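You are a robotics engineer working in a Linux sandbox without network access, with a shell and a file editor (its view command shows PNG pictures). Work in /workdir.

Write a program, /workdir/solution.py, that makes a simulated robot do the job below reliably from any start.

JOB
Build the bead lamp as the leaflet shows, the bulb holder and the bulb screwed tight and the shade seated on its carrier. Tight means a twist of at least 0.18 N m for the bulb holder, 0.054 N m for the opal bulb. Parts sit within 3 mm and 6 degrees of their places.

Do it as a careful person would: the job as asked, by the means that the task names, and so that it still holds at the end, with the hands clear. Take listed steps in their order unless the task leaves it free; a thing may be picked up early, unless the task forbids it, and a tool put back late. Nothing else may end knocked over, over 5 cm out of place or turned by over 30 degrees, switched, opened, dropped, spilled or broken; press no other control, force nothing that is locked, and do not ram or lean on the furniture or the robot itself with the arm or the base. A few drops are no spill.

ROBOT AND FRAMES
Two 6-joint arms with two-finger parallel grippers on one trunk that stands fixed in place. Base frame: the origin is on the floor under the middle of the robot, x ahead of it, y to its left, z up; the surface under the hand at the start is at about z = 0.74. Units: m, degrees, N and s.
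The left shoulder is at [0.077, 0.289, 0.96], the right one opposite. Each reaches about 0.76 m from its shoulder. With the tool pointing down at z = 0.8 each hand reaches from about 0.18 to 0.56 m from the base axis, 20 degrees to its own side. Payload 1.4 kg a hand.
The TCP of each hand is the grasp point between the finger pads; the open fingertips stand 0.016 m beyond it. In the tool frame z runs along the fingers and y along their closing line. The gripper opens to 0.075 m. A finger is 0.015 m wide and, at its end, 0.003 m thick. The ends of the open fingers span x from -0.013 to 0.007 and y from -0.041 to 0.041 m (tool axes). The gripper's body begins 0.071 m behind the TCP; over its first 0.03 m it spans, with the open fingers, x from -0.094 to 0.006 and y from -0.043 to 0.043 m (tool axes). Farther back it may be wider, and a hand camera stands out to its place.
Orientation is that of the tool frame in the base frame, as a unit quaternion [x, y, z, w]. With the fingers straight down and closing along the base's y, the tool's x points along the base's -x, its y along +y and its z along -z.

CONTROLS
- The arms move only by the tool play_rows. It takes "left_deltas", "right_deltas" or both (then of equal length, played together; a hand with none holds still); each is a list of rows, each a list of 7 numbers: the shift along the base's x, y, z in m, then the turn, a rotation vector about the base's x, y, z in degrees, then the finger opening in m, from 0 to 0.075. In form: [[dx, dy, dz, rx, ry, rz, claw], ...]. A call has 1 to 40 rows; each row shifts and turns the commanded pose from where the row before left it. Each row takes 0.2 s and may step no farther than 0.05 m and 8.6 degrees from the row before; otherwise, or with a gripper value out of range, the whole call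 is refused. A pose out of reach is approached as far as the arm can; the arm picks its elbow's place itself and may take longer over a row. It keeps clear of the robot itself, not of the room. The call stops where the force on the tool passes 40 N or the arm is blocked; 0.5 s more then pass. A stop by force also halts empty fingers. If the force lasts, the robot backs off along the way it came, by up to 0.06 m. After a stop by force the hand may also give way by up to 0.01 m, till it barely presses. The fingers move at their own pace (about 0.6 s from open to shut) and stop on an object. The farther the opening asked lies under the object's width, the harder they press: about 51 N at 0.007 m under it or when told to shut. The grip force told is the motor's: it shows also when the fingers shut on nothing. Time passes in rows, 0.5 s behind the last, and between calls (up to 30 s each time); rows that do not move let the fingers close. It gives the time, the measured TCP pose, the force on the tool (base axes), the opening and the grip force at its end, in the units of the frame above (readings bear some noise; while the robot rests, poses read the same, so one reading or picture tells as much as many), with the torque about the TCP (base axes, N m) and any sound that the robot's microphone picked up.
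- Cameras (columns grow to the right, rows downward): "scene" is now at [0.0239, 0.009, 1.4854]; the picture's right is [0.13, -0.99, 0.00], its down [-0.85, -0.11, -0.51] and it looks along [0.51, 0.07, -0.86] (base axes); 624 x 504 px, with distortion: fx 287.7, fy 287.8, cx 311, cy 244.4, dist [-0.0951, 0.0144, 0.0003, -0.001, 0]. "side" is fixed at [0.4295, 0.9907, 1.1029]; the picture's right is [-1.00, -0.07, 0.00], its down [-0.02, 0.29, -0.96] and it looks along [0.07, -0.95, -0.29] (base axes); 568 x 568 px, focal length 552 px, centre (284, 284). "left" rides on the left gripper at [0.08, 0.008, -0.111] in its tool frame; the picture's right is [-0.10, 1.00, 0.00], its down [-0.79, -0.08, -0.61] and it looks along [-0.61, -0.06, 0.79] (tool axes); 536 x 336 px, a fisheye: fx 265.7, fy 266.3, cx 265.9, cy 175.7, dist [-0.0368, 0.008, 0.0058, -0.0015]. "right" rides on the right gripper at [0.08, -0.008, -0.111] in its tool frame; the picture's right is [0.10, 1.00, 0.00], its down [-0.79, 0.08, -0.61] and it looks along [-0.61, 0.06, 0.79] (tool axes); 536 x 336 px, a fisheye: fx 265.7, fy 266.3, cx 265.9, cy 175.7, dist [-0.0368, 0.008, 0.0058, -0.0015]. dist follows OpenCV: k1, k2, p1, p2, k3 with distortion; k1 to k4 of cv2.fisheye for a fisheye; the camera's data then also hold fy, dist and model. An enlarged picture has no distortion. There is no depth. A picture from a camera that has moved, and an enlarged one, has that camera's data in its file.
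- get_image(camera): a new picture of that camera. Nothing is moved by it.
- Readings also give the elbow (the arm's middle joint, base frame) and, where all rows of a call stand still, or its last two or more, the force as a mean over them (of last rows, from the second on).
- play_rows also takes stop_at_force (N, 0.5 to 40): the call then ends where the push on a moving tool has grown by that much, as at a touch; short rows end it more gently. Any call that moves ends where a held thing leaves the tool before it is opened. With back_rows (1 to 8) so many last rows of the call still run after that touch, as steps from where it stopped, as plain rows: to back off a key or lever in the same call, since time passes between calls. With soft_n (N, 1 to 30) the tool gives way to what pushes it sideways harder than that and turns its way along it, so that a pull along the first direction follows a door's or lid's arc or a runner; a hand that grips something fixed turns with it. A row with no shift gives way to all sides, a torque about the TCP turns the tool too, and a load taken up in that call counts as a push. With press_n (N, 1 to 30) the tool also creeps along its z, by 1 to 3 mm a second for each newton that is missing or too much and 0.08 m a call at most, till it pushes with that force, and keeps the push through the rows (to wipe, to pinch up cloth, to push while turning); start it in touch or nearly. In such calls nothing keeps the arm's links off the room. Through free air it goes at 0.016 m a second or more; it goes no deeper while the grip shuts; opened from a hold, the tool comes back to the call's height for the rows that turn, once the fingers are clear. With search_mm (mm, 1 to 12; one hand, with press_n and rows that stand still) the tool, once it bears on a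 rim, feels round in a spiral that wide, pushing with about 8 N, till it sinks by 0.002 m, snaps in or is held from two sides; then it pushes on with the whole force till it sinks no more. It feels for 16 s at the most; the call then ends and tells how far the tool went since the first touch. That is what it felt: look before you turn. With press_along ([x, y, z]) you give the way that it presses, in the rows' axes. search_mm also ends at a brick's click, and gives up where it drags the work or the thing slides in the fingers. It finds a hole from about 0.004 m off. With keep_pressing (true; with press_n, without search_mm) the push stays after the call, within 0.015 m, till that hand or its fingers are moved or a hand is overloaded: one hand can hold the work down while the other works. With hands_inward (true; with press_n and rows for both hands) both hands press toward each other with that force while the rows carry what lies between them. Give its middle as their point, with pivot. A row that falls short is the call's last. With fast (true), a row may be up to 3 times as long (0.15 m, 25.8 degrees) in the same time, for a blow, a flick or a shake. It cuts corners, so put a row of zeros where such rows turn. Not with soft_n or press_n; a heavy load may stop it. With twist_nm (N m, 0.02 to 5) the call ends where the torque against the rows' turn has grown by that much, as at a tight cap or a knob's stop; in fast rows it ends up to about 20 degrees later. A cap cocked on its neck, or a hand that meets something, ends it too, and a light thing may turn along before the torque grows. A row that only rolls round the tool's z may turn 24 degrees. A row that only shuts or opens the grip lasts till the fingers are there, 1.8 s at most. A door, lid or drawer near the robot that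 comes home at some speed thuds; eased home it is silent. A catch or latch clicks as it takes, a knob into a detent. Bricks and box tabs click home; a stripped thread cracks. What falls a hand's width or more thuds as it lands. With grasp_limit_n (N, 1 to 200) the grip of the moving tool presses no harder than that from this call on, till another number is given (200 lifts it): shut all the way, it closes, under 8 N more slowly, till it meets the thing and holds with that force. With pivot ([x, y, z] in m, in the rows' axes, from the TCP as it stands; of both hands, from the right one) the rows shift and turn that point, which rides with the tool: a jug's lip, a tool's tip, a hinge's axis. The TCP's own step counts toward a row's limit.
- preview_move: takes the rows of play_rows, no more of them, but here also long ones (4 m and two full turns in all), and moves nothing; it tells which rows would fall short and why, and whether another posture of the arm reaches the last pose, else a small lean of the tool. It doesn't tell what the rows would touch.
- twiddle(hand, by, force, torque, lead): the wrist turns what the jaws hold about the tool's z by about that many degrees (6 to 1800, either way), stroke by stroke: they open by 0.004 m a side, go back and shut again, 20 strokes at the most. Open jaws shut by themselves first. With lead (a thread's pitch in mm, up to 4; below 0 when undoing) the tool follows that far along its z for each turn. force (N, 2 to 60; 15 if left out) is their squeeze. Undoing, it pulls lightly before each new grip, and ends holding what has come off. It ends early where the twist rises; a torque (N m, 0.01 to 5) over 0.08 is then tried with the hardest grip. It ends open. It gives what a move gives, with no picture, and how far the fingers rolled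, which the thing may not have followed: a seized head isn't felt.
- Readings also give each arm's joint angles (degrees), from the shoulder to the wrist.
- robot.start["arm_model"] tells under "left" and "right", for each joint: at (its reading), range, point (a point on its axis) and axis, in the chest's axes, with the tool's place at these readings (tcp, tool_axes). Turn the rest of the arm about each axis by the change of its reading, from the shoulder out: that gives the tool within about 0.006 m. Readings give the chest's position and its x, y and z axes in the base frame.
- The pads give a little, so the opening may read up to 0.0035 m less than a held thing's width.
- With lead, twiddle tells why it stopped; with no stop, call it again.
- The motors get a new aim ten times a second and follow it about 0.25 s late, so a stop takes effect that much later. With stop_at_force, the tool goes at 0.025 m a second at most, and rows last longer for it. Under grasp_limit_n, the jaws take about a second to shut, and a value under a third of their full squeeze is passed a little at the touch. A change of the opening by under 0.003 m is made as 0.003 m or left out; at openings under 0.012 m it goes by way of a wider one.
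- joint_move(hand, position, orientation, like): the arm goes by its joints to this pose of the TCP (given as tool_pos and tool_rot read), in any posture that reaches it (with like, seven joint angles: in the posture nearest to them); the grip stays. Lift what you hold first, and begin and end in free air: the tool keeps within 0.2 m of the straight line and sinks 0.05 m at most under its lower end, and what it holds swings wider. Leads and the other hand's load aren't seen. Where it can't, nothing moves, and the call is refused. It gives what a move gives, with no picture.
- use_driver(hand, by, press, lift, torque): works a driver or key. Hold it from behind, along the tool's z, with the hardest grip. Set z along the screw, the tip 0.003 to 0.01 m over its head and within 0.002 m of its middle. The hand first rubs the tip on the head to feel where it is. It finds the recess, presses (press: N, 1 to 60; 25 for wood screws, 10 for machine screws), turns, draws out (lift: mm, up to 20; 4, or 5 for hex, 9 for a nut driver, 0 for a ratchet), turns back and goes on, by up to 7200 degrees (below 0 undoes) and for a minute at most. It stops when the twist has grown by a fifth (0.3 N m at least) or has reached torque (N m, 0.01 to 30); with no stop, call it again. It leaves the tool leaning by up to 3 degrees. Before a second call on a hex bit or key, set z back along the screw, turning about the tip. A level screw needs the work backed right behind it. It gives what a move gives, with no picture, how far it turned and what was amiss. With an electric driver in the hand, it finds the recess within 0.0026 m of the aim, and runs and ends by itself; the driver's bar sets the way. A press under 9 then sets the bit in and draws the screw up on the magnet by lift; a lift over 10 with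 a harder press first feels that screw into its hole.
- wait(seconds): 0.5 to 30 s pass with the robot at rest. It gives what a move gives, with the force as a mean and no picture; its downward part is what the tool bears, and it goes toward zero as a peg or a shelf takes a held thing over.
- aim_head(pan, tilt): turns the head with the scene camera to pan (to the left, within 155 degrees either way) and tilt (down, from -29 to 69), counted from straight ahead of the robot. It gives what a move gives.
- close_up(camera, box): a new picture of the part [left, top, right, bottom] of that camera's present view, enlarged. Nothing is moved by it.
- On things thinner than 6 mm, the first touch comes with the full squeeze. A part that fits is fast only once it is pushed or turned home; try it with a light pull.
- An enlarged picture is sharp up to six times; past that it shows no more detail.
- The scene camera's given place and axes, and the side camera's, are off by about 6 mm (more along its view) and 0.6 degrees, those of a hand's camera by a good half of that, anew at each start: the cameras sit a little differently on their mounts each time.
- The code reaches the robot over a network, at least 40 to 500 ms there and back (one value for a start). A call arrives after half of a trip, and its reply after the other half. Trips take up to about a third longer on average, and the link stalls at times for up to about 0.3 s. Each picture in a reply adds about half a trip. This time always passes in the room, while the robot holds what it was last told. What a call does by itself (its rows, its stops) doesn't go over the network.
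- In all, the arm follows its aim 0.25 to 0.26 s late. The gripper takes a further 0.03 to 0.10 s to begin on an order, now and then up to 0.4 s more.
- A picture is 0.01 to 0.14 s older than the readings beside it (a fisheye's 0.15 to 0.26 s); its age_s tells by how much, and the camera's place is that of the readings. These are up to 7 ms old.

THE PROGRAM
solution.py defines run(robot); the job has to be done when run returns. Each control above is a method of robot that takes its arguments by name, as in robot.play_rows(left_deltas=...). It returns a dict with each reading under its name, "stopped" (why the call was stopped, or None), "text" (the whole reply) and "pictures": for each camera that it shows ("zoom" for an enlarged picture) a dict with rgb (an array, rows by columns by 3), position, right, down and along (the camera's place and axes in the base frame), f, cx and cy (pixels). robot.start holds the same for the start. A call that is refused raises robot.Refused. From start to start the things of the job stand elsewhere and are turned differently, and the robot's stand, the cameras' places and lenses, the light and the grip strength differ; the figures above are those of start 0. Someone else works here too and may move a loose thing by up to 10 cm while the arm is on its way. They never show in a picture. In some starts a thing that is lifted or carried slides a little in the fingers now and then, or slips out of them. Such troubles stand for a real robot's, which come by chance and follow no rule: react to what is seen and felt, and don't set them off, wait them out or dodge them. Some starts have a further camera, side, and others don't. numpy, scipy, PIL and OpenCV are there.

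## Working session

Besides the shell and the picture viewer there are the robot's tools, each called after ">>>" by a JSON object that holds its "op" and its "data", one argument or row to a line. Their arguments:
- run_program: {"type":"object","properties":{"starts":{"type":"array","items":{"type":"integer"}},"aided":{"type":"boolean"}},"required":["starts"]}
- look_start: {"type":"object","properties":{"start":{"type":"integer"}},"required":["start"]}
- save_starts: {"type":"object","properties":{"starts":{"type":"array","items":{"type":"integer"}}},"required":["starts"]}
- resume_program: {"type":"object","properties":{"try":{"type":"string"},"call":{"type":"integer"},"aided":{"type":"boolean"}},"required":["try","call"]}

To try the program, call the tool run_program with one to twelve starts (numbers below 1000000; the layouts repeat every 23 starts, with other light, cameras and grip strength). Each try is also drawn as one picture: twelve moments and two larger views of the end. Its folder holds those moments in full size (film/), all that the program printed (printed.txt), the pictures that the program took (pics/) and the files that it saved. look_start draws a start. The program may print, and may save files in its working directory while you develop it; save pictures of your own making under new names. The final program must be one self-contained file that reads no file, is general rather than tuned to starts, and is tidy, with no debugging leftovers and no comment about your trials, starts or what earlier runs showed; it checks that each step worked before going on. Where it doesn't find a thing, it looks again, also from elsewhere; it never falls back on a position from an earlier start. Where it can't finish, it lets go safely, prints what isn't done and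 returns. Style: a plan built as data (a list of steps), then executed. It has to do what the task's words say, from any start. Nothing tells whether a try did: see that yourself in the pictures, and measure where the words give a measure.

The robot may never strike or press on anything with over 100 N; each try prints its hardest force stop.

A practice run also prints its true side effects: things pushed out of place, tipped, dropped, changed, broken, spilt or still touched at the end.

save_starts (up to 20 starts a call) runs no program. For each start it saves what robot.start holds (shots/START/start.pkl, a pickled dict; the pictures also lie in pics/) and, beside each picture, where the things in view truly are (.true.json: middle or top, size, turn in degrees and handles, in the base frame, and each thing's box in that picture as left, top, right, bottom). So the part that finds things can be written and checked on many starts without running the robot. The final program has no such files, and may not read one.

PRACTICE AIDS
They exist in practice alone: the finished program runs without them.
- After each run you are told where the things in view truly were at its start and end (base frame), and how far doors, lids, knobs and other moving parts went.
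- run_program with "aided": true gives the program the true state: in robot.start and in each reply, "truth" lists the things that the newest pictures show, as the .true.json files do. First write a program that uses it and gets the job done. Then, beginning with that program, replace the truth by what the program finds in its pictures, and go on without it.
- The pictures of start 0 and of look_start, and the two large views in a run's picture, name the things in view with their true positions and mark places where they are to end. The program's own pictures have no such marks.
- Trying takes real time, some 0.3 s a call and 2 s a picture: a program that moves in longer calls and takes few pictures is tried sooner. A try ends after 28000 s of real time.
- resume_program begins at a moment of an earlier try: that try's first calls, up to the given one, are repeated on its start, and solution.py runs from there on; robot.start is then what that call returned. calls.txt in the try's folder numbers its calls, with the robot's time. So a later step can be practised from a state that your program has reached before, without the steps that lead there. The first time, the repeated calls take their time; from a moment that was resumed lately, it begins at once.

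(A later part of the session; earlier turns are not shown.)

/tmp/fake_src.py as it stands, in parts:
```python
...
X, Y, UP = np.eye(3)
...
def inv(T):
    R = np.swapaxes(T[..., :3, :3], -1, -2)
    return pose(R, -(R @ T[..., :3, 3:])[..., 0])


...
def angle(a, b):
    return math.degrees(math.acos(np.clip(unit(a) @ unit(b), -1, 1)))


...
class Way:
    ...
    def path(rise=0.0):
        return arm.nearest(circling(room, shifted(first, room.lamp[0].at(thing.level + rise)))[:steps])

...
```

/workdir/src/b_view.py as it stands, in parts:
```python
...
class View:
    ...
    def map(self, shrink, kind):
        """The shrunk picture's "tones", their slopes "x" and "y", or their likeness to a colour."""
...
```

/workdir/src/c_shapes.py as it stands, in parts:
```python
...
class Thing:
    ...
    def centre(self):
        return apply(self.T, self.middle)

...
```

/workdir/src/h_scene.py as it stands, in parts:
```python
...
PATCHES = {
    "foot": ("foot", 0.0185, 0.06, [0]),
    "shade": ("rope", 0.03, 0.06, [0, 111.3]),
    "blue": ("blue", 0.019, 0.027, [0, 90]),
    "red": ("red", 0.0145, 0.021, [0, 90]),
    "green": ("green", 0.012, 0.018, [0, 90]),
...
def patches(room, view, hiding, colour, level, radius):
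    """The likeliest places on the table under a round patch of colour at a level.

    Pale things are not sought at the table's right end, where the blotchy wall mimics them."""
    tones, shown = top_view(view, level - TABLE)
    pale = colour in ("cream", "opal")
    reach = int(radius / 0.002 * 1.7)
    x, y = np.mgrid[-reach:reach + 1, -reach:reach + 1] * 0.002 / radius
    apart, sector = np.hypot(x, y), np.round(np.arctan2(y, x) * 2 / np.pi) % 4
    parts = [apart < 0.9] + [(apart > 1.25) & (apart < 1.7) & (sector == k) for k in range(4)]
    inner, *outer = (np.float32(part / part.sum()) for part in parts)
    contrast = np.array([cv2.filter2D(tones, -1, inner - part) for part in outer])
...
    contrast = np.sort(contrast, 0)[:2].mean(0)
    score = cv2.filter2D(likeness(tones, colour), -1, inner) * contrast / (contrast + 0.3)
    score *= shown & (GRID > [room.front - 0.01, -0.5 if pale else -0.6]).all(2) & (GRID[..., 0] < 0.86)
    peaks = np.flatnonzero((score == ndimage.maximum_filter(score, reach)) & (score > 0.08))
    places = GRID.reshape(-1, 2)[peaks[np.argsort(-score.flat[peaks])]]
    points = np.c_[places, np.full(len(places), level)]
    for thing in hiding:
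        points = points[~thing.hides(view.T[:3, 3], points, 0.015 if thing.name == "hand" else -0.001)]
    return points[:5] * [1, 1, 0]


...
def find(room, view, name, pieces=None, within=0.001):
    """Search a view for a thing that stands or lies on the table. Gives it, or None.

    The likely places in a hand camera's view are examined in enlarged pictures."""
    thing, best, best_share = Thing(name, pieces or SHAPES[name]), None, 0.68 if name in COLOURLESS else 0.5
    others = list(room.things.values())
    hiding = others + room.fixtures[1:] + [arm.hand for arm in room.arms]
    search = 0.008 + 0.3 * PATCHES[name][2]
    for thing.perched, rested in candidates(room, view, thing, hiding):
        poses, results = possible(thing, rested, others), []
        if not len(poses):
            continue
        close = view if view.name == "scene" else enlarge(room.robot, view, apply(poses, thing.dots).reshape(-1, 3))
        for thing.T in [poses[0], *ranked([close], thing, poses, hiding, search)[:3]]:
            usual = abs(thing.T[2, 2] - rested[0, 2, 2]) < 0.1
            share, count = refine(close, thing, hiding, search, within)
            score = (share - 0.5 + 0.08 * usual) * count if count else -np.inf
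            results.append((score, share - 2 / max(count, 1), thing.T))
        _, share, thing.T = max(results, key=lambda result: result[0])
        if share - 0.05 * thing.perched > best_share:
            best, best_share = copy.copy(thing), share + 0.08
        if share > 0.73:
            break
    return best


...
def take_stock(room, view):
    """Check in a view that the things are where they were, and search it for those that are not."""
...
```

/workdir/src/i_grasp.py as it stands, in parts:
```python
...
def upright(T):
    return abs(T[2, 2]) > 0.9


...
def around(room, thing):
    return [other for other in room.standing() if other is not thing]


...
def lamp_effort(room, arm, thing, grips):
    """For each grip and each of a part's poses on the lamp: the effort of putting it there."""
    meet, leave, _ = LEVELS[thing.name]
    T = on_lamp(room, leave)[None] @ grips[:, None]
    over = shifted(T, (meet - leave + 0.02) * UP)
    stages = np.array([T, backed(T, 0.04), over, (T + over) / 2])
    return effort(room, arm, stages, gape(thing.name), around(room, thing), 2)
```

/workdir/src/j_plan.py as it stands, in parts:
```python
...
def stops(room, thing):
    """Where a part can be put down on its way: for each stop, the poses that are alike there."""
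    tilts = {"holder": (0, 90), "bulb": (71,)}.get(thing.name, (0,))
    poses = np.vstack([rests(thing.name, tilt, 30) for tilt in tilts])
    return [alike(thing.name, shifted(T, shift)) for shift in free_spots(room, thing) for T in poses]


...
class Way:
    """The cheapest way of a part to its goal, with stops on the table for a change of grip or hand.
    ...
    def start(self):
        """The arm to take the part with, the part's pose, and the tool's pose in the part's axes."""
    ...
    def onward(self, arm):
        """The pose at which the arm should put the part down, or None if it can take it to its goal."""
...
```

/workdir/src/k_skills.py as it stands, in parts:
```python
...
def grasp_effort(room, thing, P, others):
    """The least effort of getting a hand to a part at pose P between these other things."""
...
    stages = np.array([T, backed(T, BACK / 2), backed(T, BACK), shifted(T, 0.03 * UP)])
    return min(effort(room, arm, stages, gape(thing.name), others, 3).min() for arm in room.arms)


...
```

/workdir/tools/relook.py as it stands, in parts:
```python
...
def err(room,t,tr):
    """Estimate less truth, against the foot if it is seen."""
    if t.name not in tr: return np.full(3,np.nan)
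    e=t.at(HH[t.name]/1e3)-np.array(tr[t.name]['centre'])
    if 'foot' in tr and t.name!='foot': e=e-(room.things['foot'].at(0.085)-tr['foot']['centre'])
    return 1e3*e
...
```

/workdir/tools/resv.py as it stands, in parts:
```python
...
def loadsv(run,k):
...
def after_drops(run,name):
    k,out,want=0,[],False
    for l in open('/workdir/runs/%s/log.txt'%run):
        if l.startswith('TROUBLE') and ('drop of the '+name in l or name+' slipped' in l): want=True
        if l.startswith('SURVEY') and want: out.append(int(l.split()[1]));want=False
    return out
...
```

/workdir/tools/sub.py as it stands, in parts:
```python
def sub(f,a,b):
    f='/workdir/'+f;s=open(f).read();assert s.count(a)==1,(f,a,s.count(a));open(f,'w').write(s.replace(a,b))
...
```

```bash
cd /workdir; python3 - <<'EOF'
import sys;sys.path.insert(0,'tools')
from sub import *
sub('src/h_scene.py','''        if share > 0.73:
''','''        if share > (0.86 if name in ("carrier", "shade") and room.head is not None else 0.73):
''')
sub('src/h_scene.py','"shade": ("rope", 0.03, 0.06','"shade": ("rope", 0.045, 0.06')
sub('src/j_plan.py','''    tilts = {"holder": (0, 90), "bulb": (71,)}.get(thing.name, (0,))
''','''    tilts = {"holder": (0, 90), "bulb": (71,)}.get(thing.name, (0,))
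    if thing.name == "shade" and not upright(thing.T):
        tilts = PATCHES["shade"][3]
''')
EOF
time python3 /tmp/sh.py shade; cat > /tmp/pl.py <<'EOF'
import sys;sys.path.insert(0,'/workdir/tools')
from resv import *
np.set_printoptions(precision=2)
def job(a):
    run,k=a;room,v,tr=loadsv(run,k);room.things.pop('shade',None);take_stock(room,v);t=room.things.get('shade');t0=time.time()
    if t is None: return '%s %d none'%a
    s='%s %d at %s axis %s err %s grasp %.1f '%(run,k,t.centre[:2],t.axis,err(room,t,tr),grasp_effort(room,t,t.T,around(room,t)))
    try:
        w=Way(room,t,lambda arm,g:lamp_effort(room,arm,t,g));arm,P,G=w.start();arm.held,arm.grip=t,inv(G);s+='%s lean %.0f'%(arm.side,angle((P@G)[:3,2],-UP));st=w.onward(arm)
        if st is not None: s+=' stop %s axis %s'%(st[:2,3],st[:3,2])
    except Trouble as e: s+=str(e)
    return s+' %.0fs'%(time.time()-t0)
import multiprocessing as mp
jobs=[(os.path.basename(r),k) for r in sorted(glob.glob('/workdir/runs/042*')) for k in after_drops(os.path.basename(r),'shade')]+[('042_start112',13),('042_start121',13)]
for s in mp.Pool(2).map(job,jobs): print(s)
EOF
python3 /tmp/pl.py; cat tools/tsurvey.py | head -40
```

```text
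102 6 true 112 lev 49 0.92/105 tilt 111 err 2 | 0.55/108 tilt 114 err 38
102 12 true 0 lev 66 0.89/119 tilt 0 err 1 | 0.93/119 tilt 0 err 3
112 10 true 112 lev 49 0.93/106 tilt 111 err 2 | 0.42/99 tilt 111 err 62
112 11 true 112 lev 49 0.99/105 tilt 111 err 2 | -
114 10 true 111 lev 49 0.89/105 tilt 111 err 4 | 0.41/105 tilt 113 err 34
114 12 true 112 lev 49 0.92/105 tilt 111 err 3 | -
115 10 true 112 lev 49 0.97/96 tilt 111 err 2 | -
115 11 true 112 lev 49 0.87/106 tilt 111 err 11 | -
121 10 true 112 lev 49 0.96/107 tilt 111 err 5 | -
121 11 true 112 lev 49 0.93/88 tilt 112 err 3 | -
042_start102 6 at [ 0.52 -0.12] axis [-0.01  0.93 -0.36] err [0.52 2.33 0.56] grasp inf no hand can get the shade to its place 0s
042_start102 12 at [0.47 0.02] axis [0. 0. 1.] err [ 0.98  0.76 -0.  ] grasp 0.3 right lean 48 1s
042_start112 10 at [0.39 0.07] axis [ 0.49  0.79 -0.36] err [-2.13 -0.27  0.55] grasp 0.7 left lean 21 0s
042_start112 11 at [ 0.53 -0.36] axis [ 0.32 -0.87 -0.36] err [-0.9   2.03  0.52] grasp inf no hand can get the shade to its place 0s
042_start114 10 at [ 0.56 -0.16] axis [-0.54 -0.76 -0.36] err [-3.7  -0.26  0.52] grasp 0.4 right lean 21 stop [ 0.44 -0.28] axis [-0.47 -0.81 -0.36] 1s
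042_start114 12 at [ 0.48 -0.22] axis [ 0.45 -0.81 -0.37] err [-2.7  -0.5   0.53] grasp 1.1 right lean 9 stop [ 0.42 -0.36] axis [ 0.    0.93 -0.36] 1s
042_start115 10 at [0.52 0.21] axis [-0.88  0.31 -0.36] err [ 0.23 -1.54  0.52] grasp 0.2 left lean 42 0s
042_start115 11 at [0.46 0.07] axis [-0.3   0.88 -0.36] err [-9.93 -4.87  0.55] grasp 0.4 left lean 42 0s
042_start121 10 at [0.42 0.23] axis [ 0.21 -0.91 -0.36] err [-5.29  0.55  0.56] grasp 0.7 left lean 18 0s
042_start121 11 at [ 0.43 -0.19] axis [ 0.91 -0.2  -0.37] err [-0.6   2.9   0.47] grasp inf no hand can get the shade to its place 0s
042_start112 13 at [ 0.47 -0.25] axis [ 0.32 -0.88 -0.36] err [-1.76  1.48  1.51] grasp 1.0 right lean 9 stop [ 0.48 -0.3 ] axis [-0.47 -0.81 -0.36] 2s
042_start121 13 none
import sys;sys.path.insert(0,'/workdir/tools')
from mos import *
import time
class F: pass
def fake_room(s):
    f=F();f.start=startof(s%23);room=Room(f)
    for a in room.arms: a.motors=PARKED[a.side]
    return room
def surveyed(d):
    v,tr=load(d);room=fake_room(int(d.split('start')[-1]))
    v.table=table_tone(v,room,[]);first_survey(room,v);take_stock(room,v);return room,v,tr
if __name__=='__main__':
  for d in mosaics()[int(sys.argv[1]):int(sys.argv[2])]:
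    t0=time.time();room,v,tr=surveyed(d);t1=time.time()
    N=[n for n in room.things if n in tr]
    E=np.array([(room.things[n].at(HH[n]/1000)-tr[n]['centre'])[:2]*1e3 for n in N]);P=np.array([tr[n]['centre'][:2] for n in N]);P=P-P.mean(0);m=E.mean(0)
    E=E-m;w=(P[:,0]*E[:,1]-P[:,1]*E[:,0]).sum()/(P**2).sum();e=np.linalg.norm(E-w*np.c_[-P[:,1],P[:,0]],axis=1)
    print(d[-12:],'%.3f %.1fs'%(room.front,t1-t0),'missing',[n for n in PATCHES if n not in room.things],'mean',m.round(0),'worst',N[e.argmax()],e.max().round(1),'tilt',[(n,round(angle(room.things[n].axis,UP)),tr[n]['tilt']) for n in N if abs(angle(room.things[n].axis,UP)-tr[n]['tilt'])>4])
    pickle.dump(({n:t.T for n,t in room.things.items()},room.front,room.fixtures[1:]),open('/workdir/shots/layout%d.pkl'%(int(d.split('start')[-1])%23),'wb'))
real	0m13.094s
user	0m23.643s
sys	0m0.363s
```

```bash
cd /workdir; python3 - <<'EOF'
import sys;sys.path.insert(0,'tools')
from sub import *
sub('src/h_scene.py','''    for thing in hiding:
        points = points[~''','''    for thing in hiding if radius < 0.05 else ():
        points = points[~''')
EOF
python3 /tmp/pl.py | cut -c1-110; cat tools/mos.py | head -30; ls tools/regress.py; head -30 tools/regress.py
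```

```text
042_start102 6 at [ 0.52 -0.12] axis [-0.01  0.93 -0.36] err [0.52 2.33 0.56] grasp inf no hand can get the sh
042_start102 12 at [0.47 0.02] axis [0. 0. 1.] err [ 0.98  0.76 -0.  ] grasp 0.3 right lean 48 1s
042_start112 10 at [0.39 0.07] axis [ 0.49  0.79 -0.36] err [-2.13 -0.27  0.55] grasp 0.7 left lean 21 0s
042_start112 11 at [ 0.53 -0.36] axis [ 0.32 -0.87 -0.36] err [-0.9   2.03  0.52] grasp inf no hand can get th
042_start114 10 at [ 0.56 -0.16] axis [-0.54 -0.76 -0.36] err [-3.7  -0.26  0.52] grasp 0.4 right lean 21 stop
042_start114 12 at [ 0.48 -0.22] axis [ 0.45 -0.81 -0.37] err [-2.7  -0.5   0.53] grasp 1.1 right lean 9 stop 
042_start115 10 at [0.52 0.21] axis [-0.88  0.31 -0.36] err [ 0.23 -1.54  0.52] grasp 0.2 left lean 42 0s
042_start115 11 at [0.46 0.07] axis [-0.3   0.88 -0.36] err [-9.93 -4.87  0.55] grasp 0.4 left lean 42 0s
042_start121 10 at [0.42 0.23] axis [ 0.21 -0.91 -0.36] err [-5.29  0.55  0.56] grasp 0.7 left lean 18 0s
042_start121 11 at [ 0.43 -0.19] axis [ 0.91 -0.2  -0.37] err [-0.6   2.9   0.47] grasp inf no hand can get th
042_start112 13 at [ 0.47 -0.25] axis [ 0.32 -0.88 -0.36] err [-1.76  1.48  1.51] grasp 1.0 right lean 9 stop 
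042_start121 13 none
import sys;sys.path.insert(0,'/workdir/tools')
from common import *
from h_scene import *
HH=dict(foot=85,blue=19,cream=16.5,red=14.5,green=12,carrier=8,shade=66,holder=21,bulb=35,block=11)
def mosaics(): return sorted(os.path.dirname(p) for p in glob.glob('/workdir/runs/*/mosaic.pkl'))
def load(d):
    cam,tr=pickle.load(open(d+'/mosaic.pkl','rb'));cam['rgb']=cv2.imread(d+'/mosaic.png')[:,:,::-1]
    return View(cam),tr
def true_thing(n,t):
    R=rot(UP*np.radians(t['yaw']))@rot([0,np.radians(t['tilt']),0])
    return Thing(n,SHAPES[n],pose(R,np.array(t['centre'])-R[:,2]*HH[n]/1000))
tools/regress.py
"""regress.py tag runs... : replay all logged looks; summary by kind."""
import sys;sys.path.insert(0,'/workdir/tools')
from relook import *
import relook as RL
from multiprocessing import Pool
def one(job):
    run,k=job
    try:
        room,arms,args,tr=load(run,k)
        if not args: return None
        t=args[0];held=arms[0].held is t;g0=arms[0].grip;t0=time.process_time()
        if t.name=='carrier' and room.lamp and room.lamp[-1].name in SCREWED: t=room.lamp[-1];kind='screw'
        elif held: kind='over' if room.lamp and np.linalg.norm(off_axis(room,t))<0.03 else 'held'
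        else: kind='on' if t in room.lamp else 'table'
        if ONLY and not re.search(ONLY,kind+' '+t.name): return None
        r=RL.look(room,arms,*args);e=err(room,t,tr)
        if kind in('held','table') and t.name in tr: e=1e3*(t.at(HH[t.name]/1e3)-tr[t.name]['centre'])
        tt=tr.get(t.name,{}).get('tilt');
        return dict(run=run,k=k,name=t.name,kind=kind,share=r.get(t,-1),e=e,tilt=np.nan if tt is None else angle(t.axis,UP)-tt,grip=gap(g0,arms[0].grip)*MM if held else np.zeros(6),cpu=time.process_time()-t0,n=len(arms))
    except Exception as x:
        print('EXC',job,repr(x)[:80]);return None
ONLY=os.environ.get('ONLY')
def summary(res,worst=0):
    for kind in('table','held','over','on','screw'):
        for group in(BEADS,('foot',),('carrier',),('holder',),('bulb',),('shade',)):
            R=[r for r in res if r['kind']==kind and r['name'] in group]
            if not R: continue
            sh=np.array([r['share'] for r in R]);E=np.array([r['e'] for r in R]);xy=np.hypot(E[:,0],E[:,1]);tl=np.abs([r['tilt'] for r in R]);g=np.array([np.linalg.norm(r['grip'][:3]) for r in R])
            p=lambda v:'%.1f/%.1f/%.1f'%tuple(np.nanpercentile(v,[50,90,100]))
            print('%-5s %-5s n%3d share %2d/%2d/%2d xy %s z %+.1f %s tilt %s grip %s cpu %.1f'%(kind,group[0][:5],len(R),*(100*np.percentile(sh,[0,10,50])),p(xy),np.nanmedian(E[:,2]),p(np.abs(E[:,2])),p(tl),p(g),np.mean([r['cpu'] for r in R])))
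```

```bash
cd /workdir; ls; ls src tools exp; wc -l src/*.py; ls /tmp/keep
```

```text
exp
log.txt
pics
runs
shots
solution.py
src
start0
tools
view
exp:
blind.py
collect.py
dev.py
drops.py
e1.py
e10.py
e2.py
e3.py
e4.py
e5.py
e6.py
e7.py
e8.py
e9.py
full.py
prims.py
res.py
search.py
watchdog.py

src:
a_geom.py
b_view.py
c_shapes.py
d_fit.py
e_arm.py
f_room.py
g_look.py
h_scene.py
i_grasp.py
j_plan.py
k_skills.py
l_mount.py
m_screw.py
n_run.py

tools:
build.py
chains.py
cl.sh
common.py
fake.py
hand0.py
handposes.pkl
kin0.py
lagcmp.py
lg.sh
mk.sh
mont.py
mos.py
off.py
offers.py
regress.py
relook.py
replay.py
resurvey.py
resv.py
shapes.pkl
shapes0.py
slips.py
sm.sh
sub.py
sv.py
t1.py
t2.py
t3.py
t4.py
t5.py
t6.py
t7.py
t8.py
tsurvey.py
worst.py
ws.py
    89 src/a_geom.py
   103 src/b_view.py
   173 src/c_shapes.py
   198 src/d_fit.py
   320 src/e_arm.py
   155 src/f_room.py
   198 src/g_look.py
   254 src/h_scene.py
   143 src/i_grasp.py
   150 src/j_plan.py
   211 src/k_skills.py
   166 src/l_mount.py
    92 src/m_screw.py
   157 src/n_run.py
  2409 total
solution_031.py
src_031
src_041
```

```bash
cd /workdir; cat tools/resv.py; cat tools/resurvey.py; cat tools/build.py; diff -r /tmp/keep/src_041 src | head -300
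```

```text
"""Offline replay of a logged survey."""
import sys;sys.path.insert(0,'/workdir/tools')
from relook import *
import relook
class Rob:
    start=pickle.load(open('/workdir/shots/0/start.pkl','rb'))
def loadsv(run,k):
    d=pickle.load(open('/workdir/runs/%s/survey%d.pkl'%(run,k),'rb'));room=Room(Rob())
    room.things={n:Thing(n,SHAPES[n],T) for n,T in d['things'].items()};room.lamp=[room.things[n] for n in d['lamp']];room.front=d['front'];room.head=d['head']
    for n,t in room.things.items(): t.doubt,t.tight,t.perched=0.002,n in d.get('tight',[]),n in d.get('perched',[])
    room.fixtures+=[Thing('leaflet',[Piece(p,None)],T) for p,T in d['fixtures']]
    for a,s in zip(room.arms,d['arms']):
        a.model.x,a.model.P=s.pop('x'),s.pop('P');h=s.pop('held');a.__dict__.update(s);a.held=None;a.motors=a.command=PARKED[a.side]
    R=d['T'][:3,:3];v=View(dict(rgb=d['rgb'],position=d['T'][:3,3],right=R[:,0],down=R[:,1],along=R[:,2],f=d['f'],cx=d['centre'][0]+.5,cy=d['centre'][1]+.5));v.table=d['table']
    return room,v,d['truth']
def after_drops(run,name):
    k,out,want=0,[],False
    for l in open('/workdir/runs/%s/log.txt'%run):
        if l.startswith('TROUBLE') and ('drop of the '+name in l or name+' slipped' in l): want=True
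        if l.startswith('SURVEY') and want: out.append(int(l.split()[1]));want=False
    return out
def crop(v,room,t,tr,name,label):
    c=v.project(np.array(tr[name]['centre'])[None])[0];k=0.7 if name=="shade" else 1.25
    im=(255*(v.rgb[:,:,::-1]/255.)**0.8).astype(np.uint8);M=np.array([[k,0,160-k*c[0]],[0,k,160-k*c[1]]]);im=cv2.warpAffine(im,M,(320,320),flags=cv2.INTER_CUBIC)
    if t is not None:
        for p in outline(v,t,list(room.things.values()))[1]: cv2.circle(im,tuple(int(x) for x in (M@np.r_[p,1]*16)),14,(0,255,255) if t.perched else (0,255,0),-1,cv2.LINE_AA,4)
    cv2.putText(im,label,(3,14),0,0.45,(255,255,255),1);return im
def one(a):
    run,k,name=a;room,v,tr=loadsv(run,k);t0=time.time();take_stock(room,v);t=room.things.get(name);s='%s %d true tilt %s lev %.0f'%(run[9:],k,tr[name].get('tilt'),1e3*(tr[name]['centre'][2]-TABLE));lab=s
    if t is not None:
        sh=refine(v,copy.copy(t),[x for x in room.things.values() if x is not t],0.003)
        s+=' | %s tilt %.0f err %s share %.2f/%d %.0fs'%('P' if t.perched else '-',angle(t.axis,UP),err(room,t,tr),*sh,time.time()-t0)
        s+=' grasp %.1f'%grasp_effort(room,t,t.T,around(room,t))
    return s,crop(v,room,t,tr,name,lab)
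if __name__=='__main__':
    import multiprocessing as mp
    name=sys.argv[1];jobs=[(os.path.basename(r),k,name) for p in sys.argv[2:] for r in sorted(glob.glob('/workdir/runs/%s*'%p)) for k in after_drops(os.path.basename(r),name)]
    res=mp.Pool(os.cpu_count()).map(one,jobs)
    for s,_ in res: print(s)
    sheet([i for _,i in res],6)
"""Offline replay of a run's first survey."""
import sys;sys.path.insert(0,'/workdir/tools')
from relook import *
from relook import _pic
class Tape2(Tape):
    def __init__(s,run):
        fs=[f for f in sorted(glob.glob('/workdir/runs/%s/pics/*.png'%run),key=lambda f:int(os.path.basename(f).split('_')[0])) if not os.path.basename(f).startswith('000')]
        s.fs=fs;s.start=pickle.load(open('/workdir/shots/0/start.pkl','rb'))
def first_view(run):
    room=Room(Tape2(run))
    for a in room.arms: a.motors=a.command=PARKED[a.side]
    view=scene_view(room.robot);view.table=table_tone(view,room,[]);first_survey(room,view)
    return room,view
import sys,re
parts=sys.argv[1:]
out=[]
for p in parts:
    t=open(p).read()
    t=re.sub(r'^from [a-z]_\w+ import \*\n','',t,flags=re.M)
    out.append(t.strip('\n'))
open('/workdir/solution.py','w').write('\n\n\n'.join(out)+'\n')
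diff -r /tmp/keep/src_041/c_shapes.py src/c_shapes.py
70c70
<     """A rigid thing: its pieces, its pose T, and how unsure (m) its place is."""
---
>     """A rigid thing: its pieces, its pose T, and how unsure (m) its place is. A perched one has fallen on another."""
73c73
<         self.name, self.pieces, self.doubt, self.tight = name, pieces, 0.003, False
---
>         self.name, self.pieces, self.doubt, self.tight, self.perched = name, pieces, 0.003, False, False
diff -r /tmp/keep/src_041/f_room.py src/f_room.py
59c59
<             if thing not in self.lamp[1:]:
---
>             if thing not in self.lamp[1:] and not thing.perched:
diff -r /tmp/keep/src_041/g_look.py src/g_look.py
45a46,47
>     if thing.perched:
>         return Free(members, thing.centre, spread(doubt, turn))
169c171
<         poses = swings(thing.T, thing.at(0), [UP], 45, 3)
---
>         poses = swings(thing.T, thing.at(0), [thing.axis], 45, 3)
diff -r /tmp/keep/src_041/h_scene.py src/h_scene.py
39c39
<     "shade": ("rope", 0.03, 0.06, [0, 111.3]),
---
>     "shade": ("rope", 0.045, 0.06, [0, 111.3]),
50a51,52
> # About so high (m) lies a part that has fallen on the foot's disc, on the block or across a small part.
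> PERCH = 0.02
119c121
<     for thing in hiding:
---
>     for thing in hiding if radius < 0.05 else ():
125c127
<     """Those of the poses in which a thing is not inside another, and leans on one if its tilt needs that."""
---
>     """Those of the poses in which a thing is not inside another, and leans on one if its tilt or height needs that."""
128,129c130,132
<     leans = (poses[:, 2, 2] < 0) & (thing.name == "bulb")
<     return poses[(free.min(1) > -0.008) & (~leans | (free[:, thing.dots[:, 2] < 0.017].min(1) < 0.004))]
---
>     leans = (poses[:, 2, 2] < 0) & (thing.name == "bulb") | thing.perched
>     depth = PERCH if thing.perched and thing.radius > 0.06 else 0.008
>     return poses[(free.min(1) > -depth) & (~leans | (free[:, thing.dots[:, 2] < 0.017].min(1) < 0.006))]
137a141,156
> def candidates(room, view, thing, hiding):
>     """For each place where a thing may be, the likeliest first: whether it would be perched, and its poses there."""
>     colour, height, radius, tilts = PATCHES[thing.name]
>     rested = np.vstack([rests(thing.name, tilt, 6 if thing.name in ("bulb", "carrier") else 12) for tilt in tilts])
>     levels, eye = apply(rested, height * UP[None])[:, 0, 2:], view.T[:3, 3]
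>     for rise in (0.0, PERCH) if thing.name in LEVELS and room.head is not None else (0.0,):
>         level = levels[0, 0] + rise
>         places = patches(room, view, hiding, colour, level, radius)
>         if thing.name == "cream" or thing.name == "carrier" and rise:
>             top = TABLE + rise + 2 * thing.middle[2] - 0.0015
>             places = np.vstack([patches(room, view, hiding, "hole", top, 0.0055), places])
>         for place in places:
>             parallax = (levels - levels[0]) / (eye[2] - level) * (eye - place) * [1, 1, 0]
>             yield rise > 0, shifted(rested, place + parallax + rise * UP)
> 
> 
145,152c164,166
<     colour, height, radius, tilts = PATCHES[name]
<     rested = np.vstack([rests(name, tilt, 6 if name in ("bulb", "carrier") else 12) for tilt in tilts])
<     search = 0.008 + 0.3 * radius
<     places = patches(room, view, hiding, colour, apply(rested[0], height * UP)[2], radius)
<     if name == "cream":
<         places = np.vstack([patches(room, view, hiding, "hole", TABLE + 0.0315, 0.0055), places])
<     for place in places:
<         poses, results = possible(thing, shifted(rested, place), others), []
---
>     search = 0.008 + 0.3 * PATCHES[name][2]
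>     for thing.perched, rested in candidates(room, view, thing, hiding):
>         poses, results = possible(thing, rested, others), []
161,164c175,178
<         _, share, T = max(results, key=lambda result: result[0])
<         if share > best_share:
<             best, best_share = Thing(name, thing.pieces, T), share + 0.08
<         if share > 0.73:
---
>         _, share, thing.T = max(results, key=lambda result: result[0])
>         if share - 0.05 * thing.perched > best_share:
>             best, best_share = copy.copy(thing), share + 0.08
>         if share > (0.86 if name in ("carrier", "shade") and room.head is not None else 0.73):
diff -r /tmp/keep/src_041/i_grasp.py src/i_grasp.py
60c60
<     if upright(T):
---
>     if upright(T) or name == "carrier":
67a68,72
> 
> 
> def lying(thing, T):
>     """The poses in which a part at T can be taken. The fingertips may graze what it is perched on."""
>     return alike(thing.name, shifted(T, 0.004 * thing.perched * UP))
diff -r /tmp/keep/src_041/j_plan.py src/j_plan.py
35a36,37
>     if thing.name == "shade" and not upright(thing.T):
>         tilts = PATCHES["shade"][3]
69c71
<         poses = alike(self.thing.name, self.thing.T)
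---
>         poses = lying(self.thing, self.thing.T)
diff -r /tmp/keep/src_041/k_skills.py src/k_skills.py
7a8,11
> def off_axis(room, thing):
>     return (thing.at(0) - room.lamp[0].at(0)) * [1, 1, 0]
> 
> 
53c57,59
<     arm.move(shifted(T, 0.04 * UP), 0.4, rest=2)
---
>     lift = 0.04 * UP + (0.015 * unit(off_axis(room, thing)) if thing.perched and room.lamp else 0)
>     thing.perched = False
>     arm.move(shifted(T, lift), 0.4, rest=2)
113c119
<     T = (alike(thing.name, P)[None] @ grasps(thing.name)[:, None]).reshape(-1, 4, 4)
---
>     T = (lying(thing, P)[None] @ grasps(thing.name)[:, None]).reshape(-1, 4, 4)
diff -r /tmp/keep/src_041/l_mount.py src/l_mount.py
14,17d13
< def off_axis(room, thing):
<     return (thing.at(0) - room.lamp[0].at(0)) * [1, 1, 0]
< 
< 
```

```bash
cd /workdir; cat src/h_scene.py; cat src/n_run.py
```

```text
from g_look import *


def scene_view(robot):
    """One sharp picture of the table, put together from enlarged parts of the head camera's view."""
    whole = View(robot.get_image(camera="scene")["pictures"]["scene"])
    region = np.array([[x, y, z] for x in (0.14, 0.84) for y in (-0.6, 0.72) for z in (TABLE, TABLE + 0.13)])
    uv = whole.project(region)
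    size = [whole.width, whole.height]
    low, high = np.clip(uv.min(0), 0, size), np.clip(uv.max(0), 0, size)
    counts = np.ceil((high - low) / np.multiply(size, 0.36)).astype(int)
    zooms = []
    for cell in itertools.product(*map(range, counts)):
        box = np.r_[low + (high - low) * cell / counts - 6, low + (high - low) * np.add(cell, 1) / counts + 6]
        zooms.append(zoom_of(robot, whole, np.clip(box, 0, size + size)))
    focal = 850.0
    corners = np.array([(np.array([[0, 0], [z.width, z.height]]) - z.centre) / z.f for z in zooms]) * focal
    centre = -corners[:, 0].min(0)
    shape = tuple(int(v) for v in corners[:, 1].max(0) + centre)
    total, weight = np.zeros(shape[::-1] + (3,), np.float32), np.full(shape[::-1], 1e-6, np.float32)
    for zoom in zooms:
        k = focal / zoom.f
        M = np.c_[k * np.eye(2), centre - k * zoom.centre]
        ramps = [np.minimum(np.arange(n), np.arange(n)[::-1]).clip(0, 20) for n in (zoom.height, zoom.width)]
        share = cv2.warpAffine(np.outer(*ramps).astype(np.float32), M, shape)
        gain = np.exp(-zoom.table @ UNTONES).astype(np.float32)
        total += cv2.warpAffine((zoom.rgb + np.float32(12)) * gain, M, shape) * share[..., None]
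        weight += share
    R = whole.T[:3, :3]
    return View(dict(rgb=np.clip(total / weight[..., None] - 12, 0, 255), position=whole.T[:3, 3], right=R[:, 0],
                     down=R[:, 1], along=R[:, 2], f=focal, cx=centre[0] + 0.5, cy=centre[1] + 0.5))


GRID = np.stack(np.meshgrid(np.arange(0.12, 0.96, 0.002), np.arange(-0.6, 0.76, 0.002), indexing="ij"), -1)
# How a thing is spotted: a colour, the height on its axis and the radius (m) of a patch
# of that colour, and the tilts (degrees) at which the thing can rest on the table.
PATCHES = {
    "foot": ("foot", 0.0185, 0.06, [0]),
    "shade": ("rope", 0.045, 0.06, [0, 111.3]),
    "blue": ("blue", 0.019, 0.027, [0, 90]),
    "red": ("red", 0.0145, 0.021, [0, 90]),
    "green": ("green", 0.012, 0.018, [0, 90]),
    "block": ("walnut", 0.016, 0.028, [0]),
    "bulb": ("opal", GLOBE, 0.02, [71, 102]),
    "cream": ("cream", 0.0165, 0.024, [0, 90]),
    "holder": ("black", 0.0275, 0.012, [90, 0, 180]),
    "carrier": ("brass", 0.008, 0.013, [0]),
}
# The wood's grain and shadows can mimic these, so more of their outline has to show.
COLOURLESS = ("bulb", "cream", "holder")
# About so high (m) lies a part that has fallen on the foot's disc, on the block or across a small part.
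PERCH = 0.02


def top_view(view, height):
    """The tones that a view shows on a level plane so far over the table, and where it shows any."""
    P = apply(inv(view.T), np.dstack([GRID, np.full(GRID.shape[:2], TABLE + height)]))
    uv = view.pixels(P)
    return view.tones(sample(view.image, uv)), view.inside(uv, 2) & (P[..., 2] > 0.04)


def find_front(view):
    """The x of the table's front edge."""
    tones, _ = top_view(view, 0.0)
    wood = (np.abs(tones) < [0.6, 0.1, 0.12]).all(2)[:, np.abs(GRID[0, :, 1] - 0.05) < 0.4].mean(1)
    steps = np.cumsum(np.where(GRID[:, 0, 0] < 0.4, wood - 0.4, 0))
    return GRID[steps.argmin(), 0, 0] + 0.012


def find_leaflet(view):
    """The room that the standing leaflet takes up, as a thing."""
    tones, _ = top_view(view, 0.0)
    paper = (ndimage.uniform_filter(tones[..., 1] + tones[..., 2], 3) < -0.2) & (tones[..., 0] > -0.2)
    paper = ndimage.uniform_filter(paper.astype(float), 5) > 0.4
    paper = ndimage.binary_opening(ndimage.binary_fill_holes(paper & (GRID[..., 0] > 0.35)), np.ones((9, 9)))
    labels, count = ndimage.label(paper)
    sizes = ndimage.sum(paper, labels, range(1, count + 1))
    if count == 0 or sizes.max() < 3000:
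        return []
    points = GRID[labels == 1 + sizes.argmax()]
    ways = about(UP, np.radians(np.arange(-40, 41)))[:, :2, :2]
    depths = np.einsum("pi,wi->wp", points, ways[:, :, 0])
    way = ways[np.argmin(np.percentile(depths, 12, axis=1) - np.percentile(depths, 1, axis=1))]
    local = points @ way
    front = np.percentile(local[:, 0], 1) - 0.008
    low, high = np.percentile(local[local[:, 0] < front + 0.035, 1], [0.5, 99.5])
    piece = prism([(0, 0), (180, 0), (90, 280), (40, 280)], 1000 * low - 10, 1000 * high + 10, None)
    R = np.eye(3)
    R[:2, :2] = way
    return [Thing("leaflet", [piece], pose(R, R[:, 0] * front + TABLE * UP))]


def rests(name, tilt, step=6):
    """Poses of a thing that rests at a tilt with its patch over the origin, one for each heading."""
    R = about(Y, math.radians(tilt))
    lowest = min((piece.points @ R[2]).min() for piece in SHAPES[name])
    T = pose(R, [-R[0, 2] * PATCHES[name][1], 0, TABLE - lowest])
    span = 90 if name in ("carrier", "block") else 1 if tilt % 180 == 0 else 360
    return pose(about(UP, np.radians(np.arange(0, span, step)))) @ T


def patches(room, view, hiding, colour, level, radius):
    """The likeliest places on the table under a round patch of colour at a level.

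    Pale things are not sought at the table's right end, where the blotchy wall mimics them."""
    tones, shown = top_view(view, level - TABLE)
    pale = colour in ("cream", "opal")
    reach = int(radius / 0.002 * 1.7)
    x, y = np.mgrid[-reach:reach + 1, -reach:reach + 1] * 0.002 / radius
    apart, sector = np.hypot(x, y), np.round(np.arctan2(y, x) * 2 / np.pi) % 4
    parts = [apart < 0.9] + [(apart > 1.25) & (apart < 1.7) & (sector == k) for k in range(4)]
    inner, *outer = (np.float32(part / part.sum()) for part in parts)
    contrast = np.array([cv2.filter2D(tones, -1, inner - part) for part in outer])
    contrast = contrast[..., 0].clip(0) if pale else np.linalg.norm(contrast, axis=3)
    contrast = np.sort(contrast, 0)[:2].mean(0)
    score = cv2.filter2D(likeness(tones, colour), -1, inner) * contrast / (contrast + 0.3)
    score *= shown & (GRID > [room.front - 0.01, -0.5 if pale else -0.6]).all(2) & (GRID[..., 0] < 0.86)
    peaks = np.flatnonzero((score == ndimage.maximum_filter(score, reach)) & (score > 0.08))
    places = GRID.reshape(-1, 2)[peaks[np.argsort(-score.flat[peaks])]]
    points = np.c_[places, np.full(len(places), level)]
    for thing in hiding if radius < 0.05 else ():
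        points = points[~thing.hides(view.T[:3, 3], points, 0.015 if thing.name == "hand" else -0.001)]
    return points[:5] * [1, 1, 0]


def possible(thing, poses, others):
    """Those of the poses in which a thing is not inside another, and leans on one if its tilt or height needs that."""
    points = apply(poses, thing.dots).reshape(-1, 3)
    free = np.min([np.full(len(points), 0.06)] + [t.distance(points) for t in others], 0).reshape(len(poses), -1)
    leans = (poses[:, 2, 2] < 0) & (thing.name == "bulb") | thing.perched
    depth = PERCH if thing.perched and thing.radius > 0.06 else 0.008
    return poses[(free.min(1) > -depth) & (~leans | (free[:, thing.dots[:, 2] < 0.017].min(1) < 0.006))]


def refine(view, thing, hiding, search, within=0.001):
    """Fit a thing on the table to a view whose place is known. Gives the share met and the points' number."""
    view = view.cut(apply(thing.T, thing.dots), 60)
    return fit([(view, thing)], [resting([thing], search)], hiding, search, (0.005, 0.004, 2 * within))[0]


def candidates(room, view, thing, hiding):
    """For each place where a thing may be, the likeliest first: whether it would be perched, and its poses there."""
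    colour, height, radius, tilts = PATCHES[thing.name]
    rested = np.vstack([rests(thing.name, tilt, 6 if thing.name in ("bulb", "carrier") else 12) for tilt in tilts])
    levels, eye = apply(rested, height * UP[None])[:, 0, 2:], view.T[:3, 3]
    for rise in (0.0, PERCH) if thing.name in LEVELS and room.head is not None else (0.0,):
        level = levels[0, 0] + rise
        places = patches(room, view, hiding, colour, level, radius)
        if thing.name == "cream" or thing.name == "carrier" and rise:
            top = TABLE + rise + 2 * thing.middle[2] - 0.0015
            places = np.vstack([patches(room, view, hiding, "hole", top, 0.0055), places])
        for place in places:
            parallax = (levels - levels[0]) / (eye[2] - level) * (eye - place) * [1, 1, 0]
            yield rise > 0, shifted(rested, place + parallax + rise * UP)


def find(room, view, name, pieces=None, within=0.001):
    """Search a view for a thing that stands or lies on the table. Gives it, or None.

    The likely places in a hand camera's view are examined in enlarged pictures."""
    thing, best, best_share = Thing(name, pieces or SHAPES[name]), None, 0.68 if name in COLOURLESS else 0.5
    others = list(room.things.values())
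    hiding = others + room.fixtures[1:] + [arm.hand for arm in room.arms]
    search = 0.008 + 0.3 * PATCHES[name][2]
    for thing.perched, rested in candidates(room, view, thing, hiding):
        poses, results = possible(thing, rested, others), []
        if not len(poses):
            continue
        close = view if view.name == "scene" else enlarge(room.robot, view, apply(poses, thing.dots).reshape(-1, 3))
        for thing.T in [poses[0], *ranked([close], thing, poses, hiding, search)[:3]]:
            usual = abs(thing.T[2, 2] - rested[0, 2, 2]) < 0.1
            share, count = refine(close, thing, hiding, search, within)
            score = (share - 0.5 + 0.08 * usual) * count if count else -np.inf
            results.append((score, share - 2 / max(count, 1), thing.T))
        _, share, thing.T = max(results, key=lambda result: result[0])
        if share - 0.05 * thing.perched > best_share:
            best, best_share = copy.copy(thing), share + 0.08
        if share > (0.86 if name in ("carrier", "shade") and room.head is not None else 0.73):
            break
    return best


def first_survey(room, view):
    """Find the table's edge and the leaflet, and correct the head camera's place by the large things' sizes."""
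    room.front = find_front(view)
    room.fixtures += find_leaflet(view)
    found = [find(room, view, name, within=0.003) for name in ("foot", "shade", "block", "carrier")]
    found = [thing for thing in found if thing is not None]
    for _ in range(2 if found else 0):
        frees = [Free([view], view.T[:3, 3], spread(0.007, 0.6))] + [resting([thing], 0.05) for thing in found]
        fit([(view, thing) for thing in found], frees, found, reaches=(0.005, 0.003, 0.002))
    room.head = view.T


def take_stock(room, view):
    """Check in a view that the things are where they were, and search it for those that are not."""
    loose = [thing for thing in room.standing() if thing not in room.lamp]
    everything = list(room.things.values()) + [part for arm in room.arms for part in (arm.hand, arm.links)]
    for thing in loose:
        T = thing.T
        share, count = refine(view, thing, everything, 0.004)
        if count and share < (0.75 if thing.name == "bulb" else 0.6):
            del room.things[thing.name]
        elif np.linalg.norm(thing.T[:3, 3] - T[:3, 3]) < 0.003 + thing.doubt:
            thing.T = T
    if room.lamp:
        foot = room.lamp[0]
        solid = [thing for thing in room.lamp if thing.name != "carrier"]
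        lamp = Thing("foot", [piece.moved(inv(foot.T) @ t.T) for t in solid for piece in t.pieces], foot.T)
        if refine(view, lamp, [t for t in everything if t not in solid and t.name in room.things], 0.008)[0] < 0.5:
            members = {thing.name: room.things.pop(thing.name) for thing in room.lamp}
            lamp = find(room, view, "foot", lamp.pieces) or foot
            room.things.update(members)
        shift = (lamp.T[:3, 3] - foot.T[:3, 3]) * [1, 1, 0]
        if np.linalg.norm(shift) > 0.004:
            for thing in room.lamp:
                thing.T, foot.doubt = shifted(thing.T, shift), 0.003
    find_missing(room, view)


def find_missing(room, view):
    for name in PATCHES:
        if name not in room.things:
            thing = find(room, view, name)
            if thing is not None:
                room.things[name] = thing


def survey(room):
    """Take the empty hands out of the head camera's view and find all things that it shows."""
    for arm in room.arms:
        if arm.held is None:
            room.park(arm)
    if room.head is None:
        room.robot.aim_head(pan=5, tilt=60)
    view = scene_view(room.robot)
    view.table = table_tone(view, room, room.standing())
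    if room.head is None:
        first_survey(room, view)
    view.T = room.head
    take_stock(room, view)
    return view


def begin(room):
    """Find all things, and measure by them how the arms truly stood at the start."""
    eyes = [Eye(room, arm) for arm in room.arms]
    for eye in eyes:
        eye.find_mount()
        eye.arm.follow(np.linspace(eye.arm.q, np.r_[eye.arm.q[0], READY[1:]], 8)[1:])
    survey(room)
    match(room, eyes)
    for eye in eyes:
        eye.learn()
from m_screw import *

PLAN = [
    ("stand the foot", stand, "foot"),
    ("thread the blue bead", thread, "blue"),
    ("thread the cream bead", thread, "cream"),
    ("thread the red bead", thread, "red"),
    ("thread the green bead", thread, "green"),
    ("put on the shade carrier", thread, "carrier"),
    ("screw on the bulb holder", screw, "holder"),
    ("screw in the bulb", screw, "bulb"),
    ("seat the shade", cover, "shade"),
]
TRIES = 6


def search_lamp(room, name):
    """Look from the side whether a part that is not on the table has got onto the lamp."""
    point = room.lamp[0].at(LEVELS[name][2] + 0.02)
    thing = Thing(name, SHAPES[name], pose(p=room.lamp[0].at(LEVELS[name][1])))
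    for arm in sorted(room.arms, key=lambda arm: np.linalg.norm(arm.origin[:3, 3] - point)):
        room.things[name] = thing
        q = watch_posture(room, arm, point, room.other(arm).q[None])
        if q is not None:
            room.travel(arm, q)
            if seen_on_lamp(room, [arm], thing):
                return
            room.park(arm)
        del room.things[name]


def search_table(room, wanted):
    """Search the table for things through the hands' cameras, from several sides."""
    for arm, side in zip(room.arms, (1, -1)):
        for turn, out, dip in ((-35, -10, 82), (-15, 22, 66), (20, 28, 66), (50, 20, 66), (55, -12, 80), (10, -15, 82)):
            q = np.radians([side * turn, out, -0.8 * out, dip, 0, 0])
            if not wanted.issubset(room.things) and room.clearance(arm, q[None], OPEN)[0] > 0.03:
                room.travel(arm, q)
                look(room, [arm])
                find_missing(room, Eye(room, arm).views[0])
        room.park(arm)


def locate(room, name):
    """The part of this name. It is searched for if its place is not known, and so, once, is any other thing."""
    wanted = set(PATCHES) - room.lost | {name}
    if not wanted.issubset(room.things):
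        survey(room)
    if name not in room.things and room.lamp:
        search_lamp(room, name)
    if not wanted.issubset(room.things):
        search_table(room, wanted)
    room.lost = set(PATCHES) - set(room.things)
    if name in room.lost:
        raise Trouble("the %s is nowhere to be seen" % name)
    return room.things[name]


def within_reach(room, name):
    """The part of this name, pushed into the open or drawn nearer if no hand can get at it."""
    for _ in range(3):
        thing = locate(room, name)
        if name == "foot" or thing in room.lamp or grasp_effort(room, thing, thing.T, around(room, thing)) < np.inf:
            break
        if name in ("carrier", "shade") or grasp_effort(room, thing, thing.T, []) < np.inf:
            nudge(room, thing)
        else:
            rake(room, thing, locate(room, "shade"))
    return locate(room, name)


def askew(room, arm):
    """Poses of the held part on the table at whatever tilt leaves the hand upright or leaning a little."""
    thing, poses = arm.held, leaning(np.arange(-45, 46, 15)) @ arm.grip
    poses = np.array([grounded(thing, shifted(T, -apply(T, thing.middle))) for T in poses])
    return [shifted(poses, spot) for spot in free_spots(room, thing)]


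def set_aside(room, arm):
    """Put the held part down: right below if there is room, and askew if it can't be set straight."""
    thing = arm.held
    if room.lamp and np.linalg.norm(off_axis(room, thing)) < 0.04:
        rise = max(0.0, LEVELS[thing.name][0] + 0.03 - thing.level)
        arm.follow(arm.nearest(line(arm.T, shifted(arm.T, rise * UP), 8)[1:]), 0.3)
    room.park(room.other(arm))
    below = at_rest(thing)
    free = elbow_room(room, apply(below, thing.dots), around(room, thing)).min()
    for poses, most in (([below[None]] * int(free > 0.01), 15), (stops(room, thing), 15), (askew(room, arm), np.inf)):
        if poses:
            poses = np.vstack(poses)
            tilts = np.degrees(np.arccos(poses[:, 2, 2:3].clip(-1, 1))) - PATCHES[thing.name][3]
            P, cost = best_leaving(room, arm, poses, 0.2 * np.abs(tilts).min(1))
            if cost < most:
                return put_down(room, arm, P)
    raise Trouble("there is no place to put the %s down" % thing.name)


def free_hand(room, arm):
    """Put down what a hand holds, and open it."""
    if arm.held is not None:
        set_aside(room, arm)
    elif arm.claw < OPEN:
        arm.model.burden(False)
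        arm.set_claw(min(OPEN, arm.opening + 0.025) if arm.claw == 0 else arm.claw)
        arm.back_off(0.03)
        arm.set_claw(OPEN)


def recover(room):
    """Free the hands and take a fresh look at everything."""
    for arm in room.arms:
        free_hand(room, arm)
    survey(room)


def report(trouble):
    print("Trouble: %s." % trouble)


def perform(room, action, name):
    """Do one step of the plan, starting it afresh where it goes wrong. Gives whether it is done."""
    for attempt in range(TRIES):
        try:
            if room.head is None:
                begin(room)
            elif attempt:
                recover(room)
            action(room, within_reach(room, name))
            return True
        except Exception as trouble:
            report(trouble)
    return False


def withdraw(room):
    """Leave both hands empty and clear of the table."""
    for action, arm in itertools.product((free_hand, Room.park), room.arms):
        for _ in range(2):
            try:
                action(room, arm)
                break
            except Exception as trouble:
                report(trouble)


def execute(room, steps):
    for number, (_, action, name) in enumerate(steps):
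        if not perform(room, action, name):
            print("Given up. Not done: %s." % ", ".join(step[0] for step in steps[number:]))
            break
    else:
        print("The lamp is built.")
    withdraw(room)


def run(robot):
    execute(Room(robot), PLAN)
```

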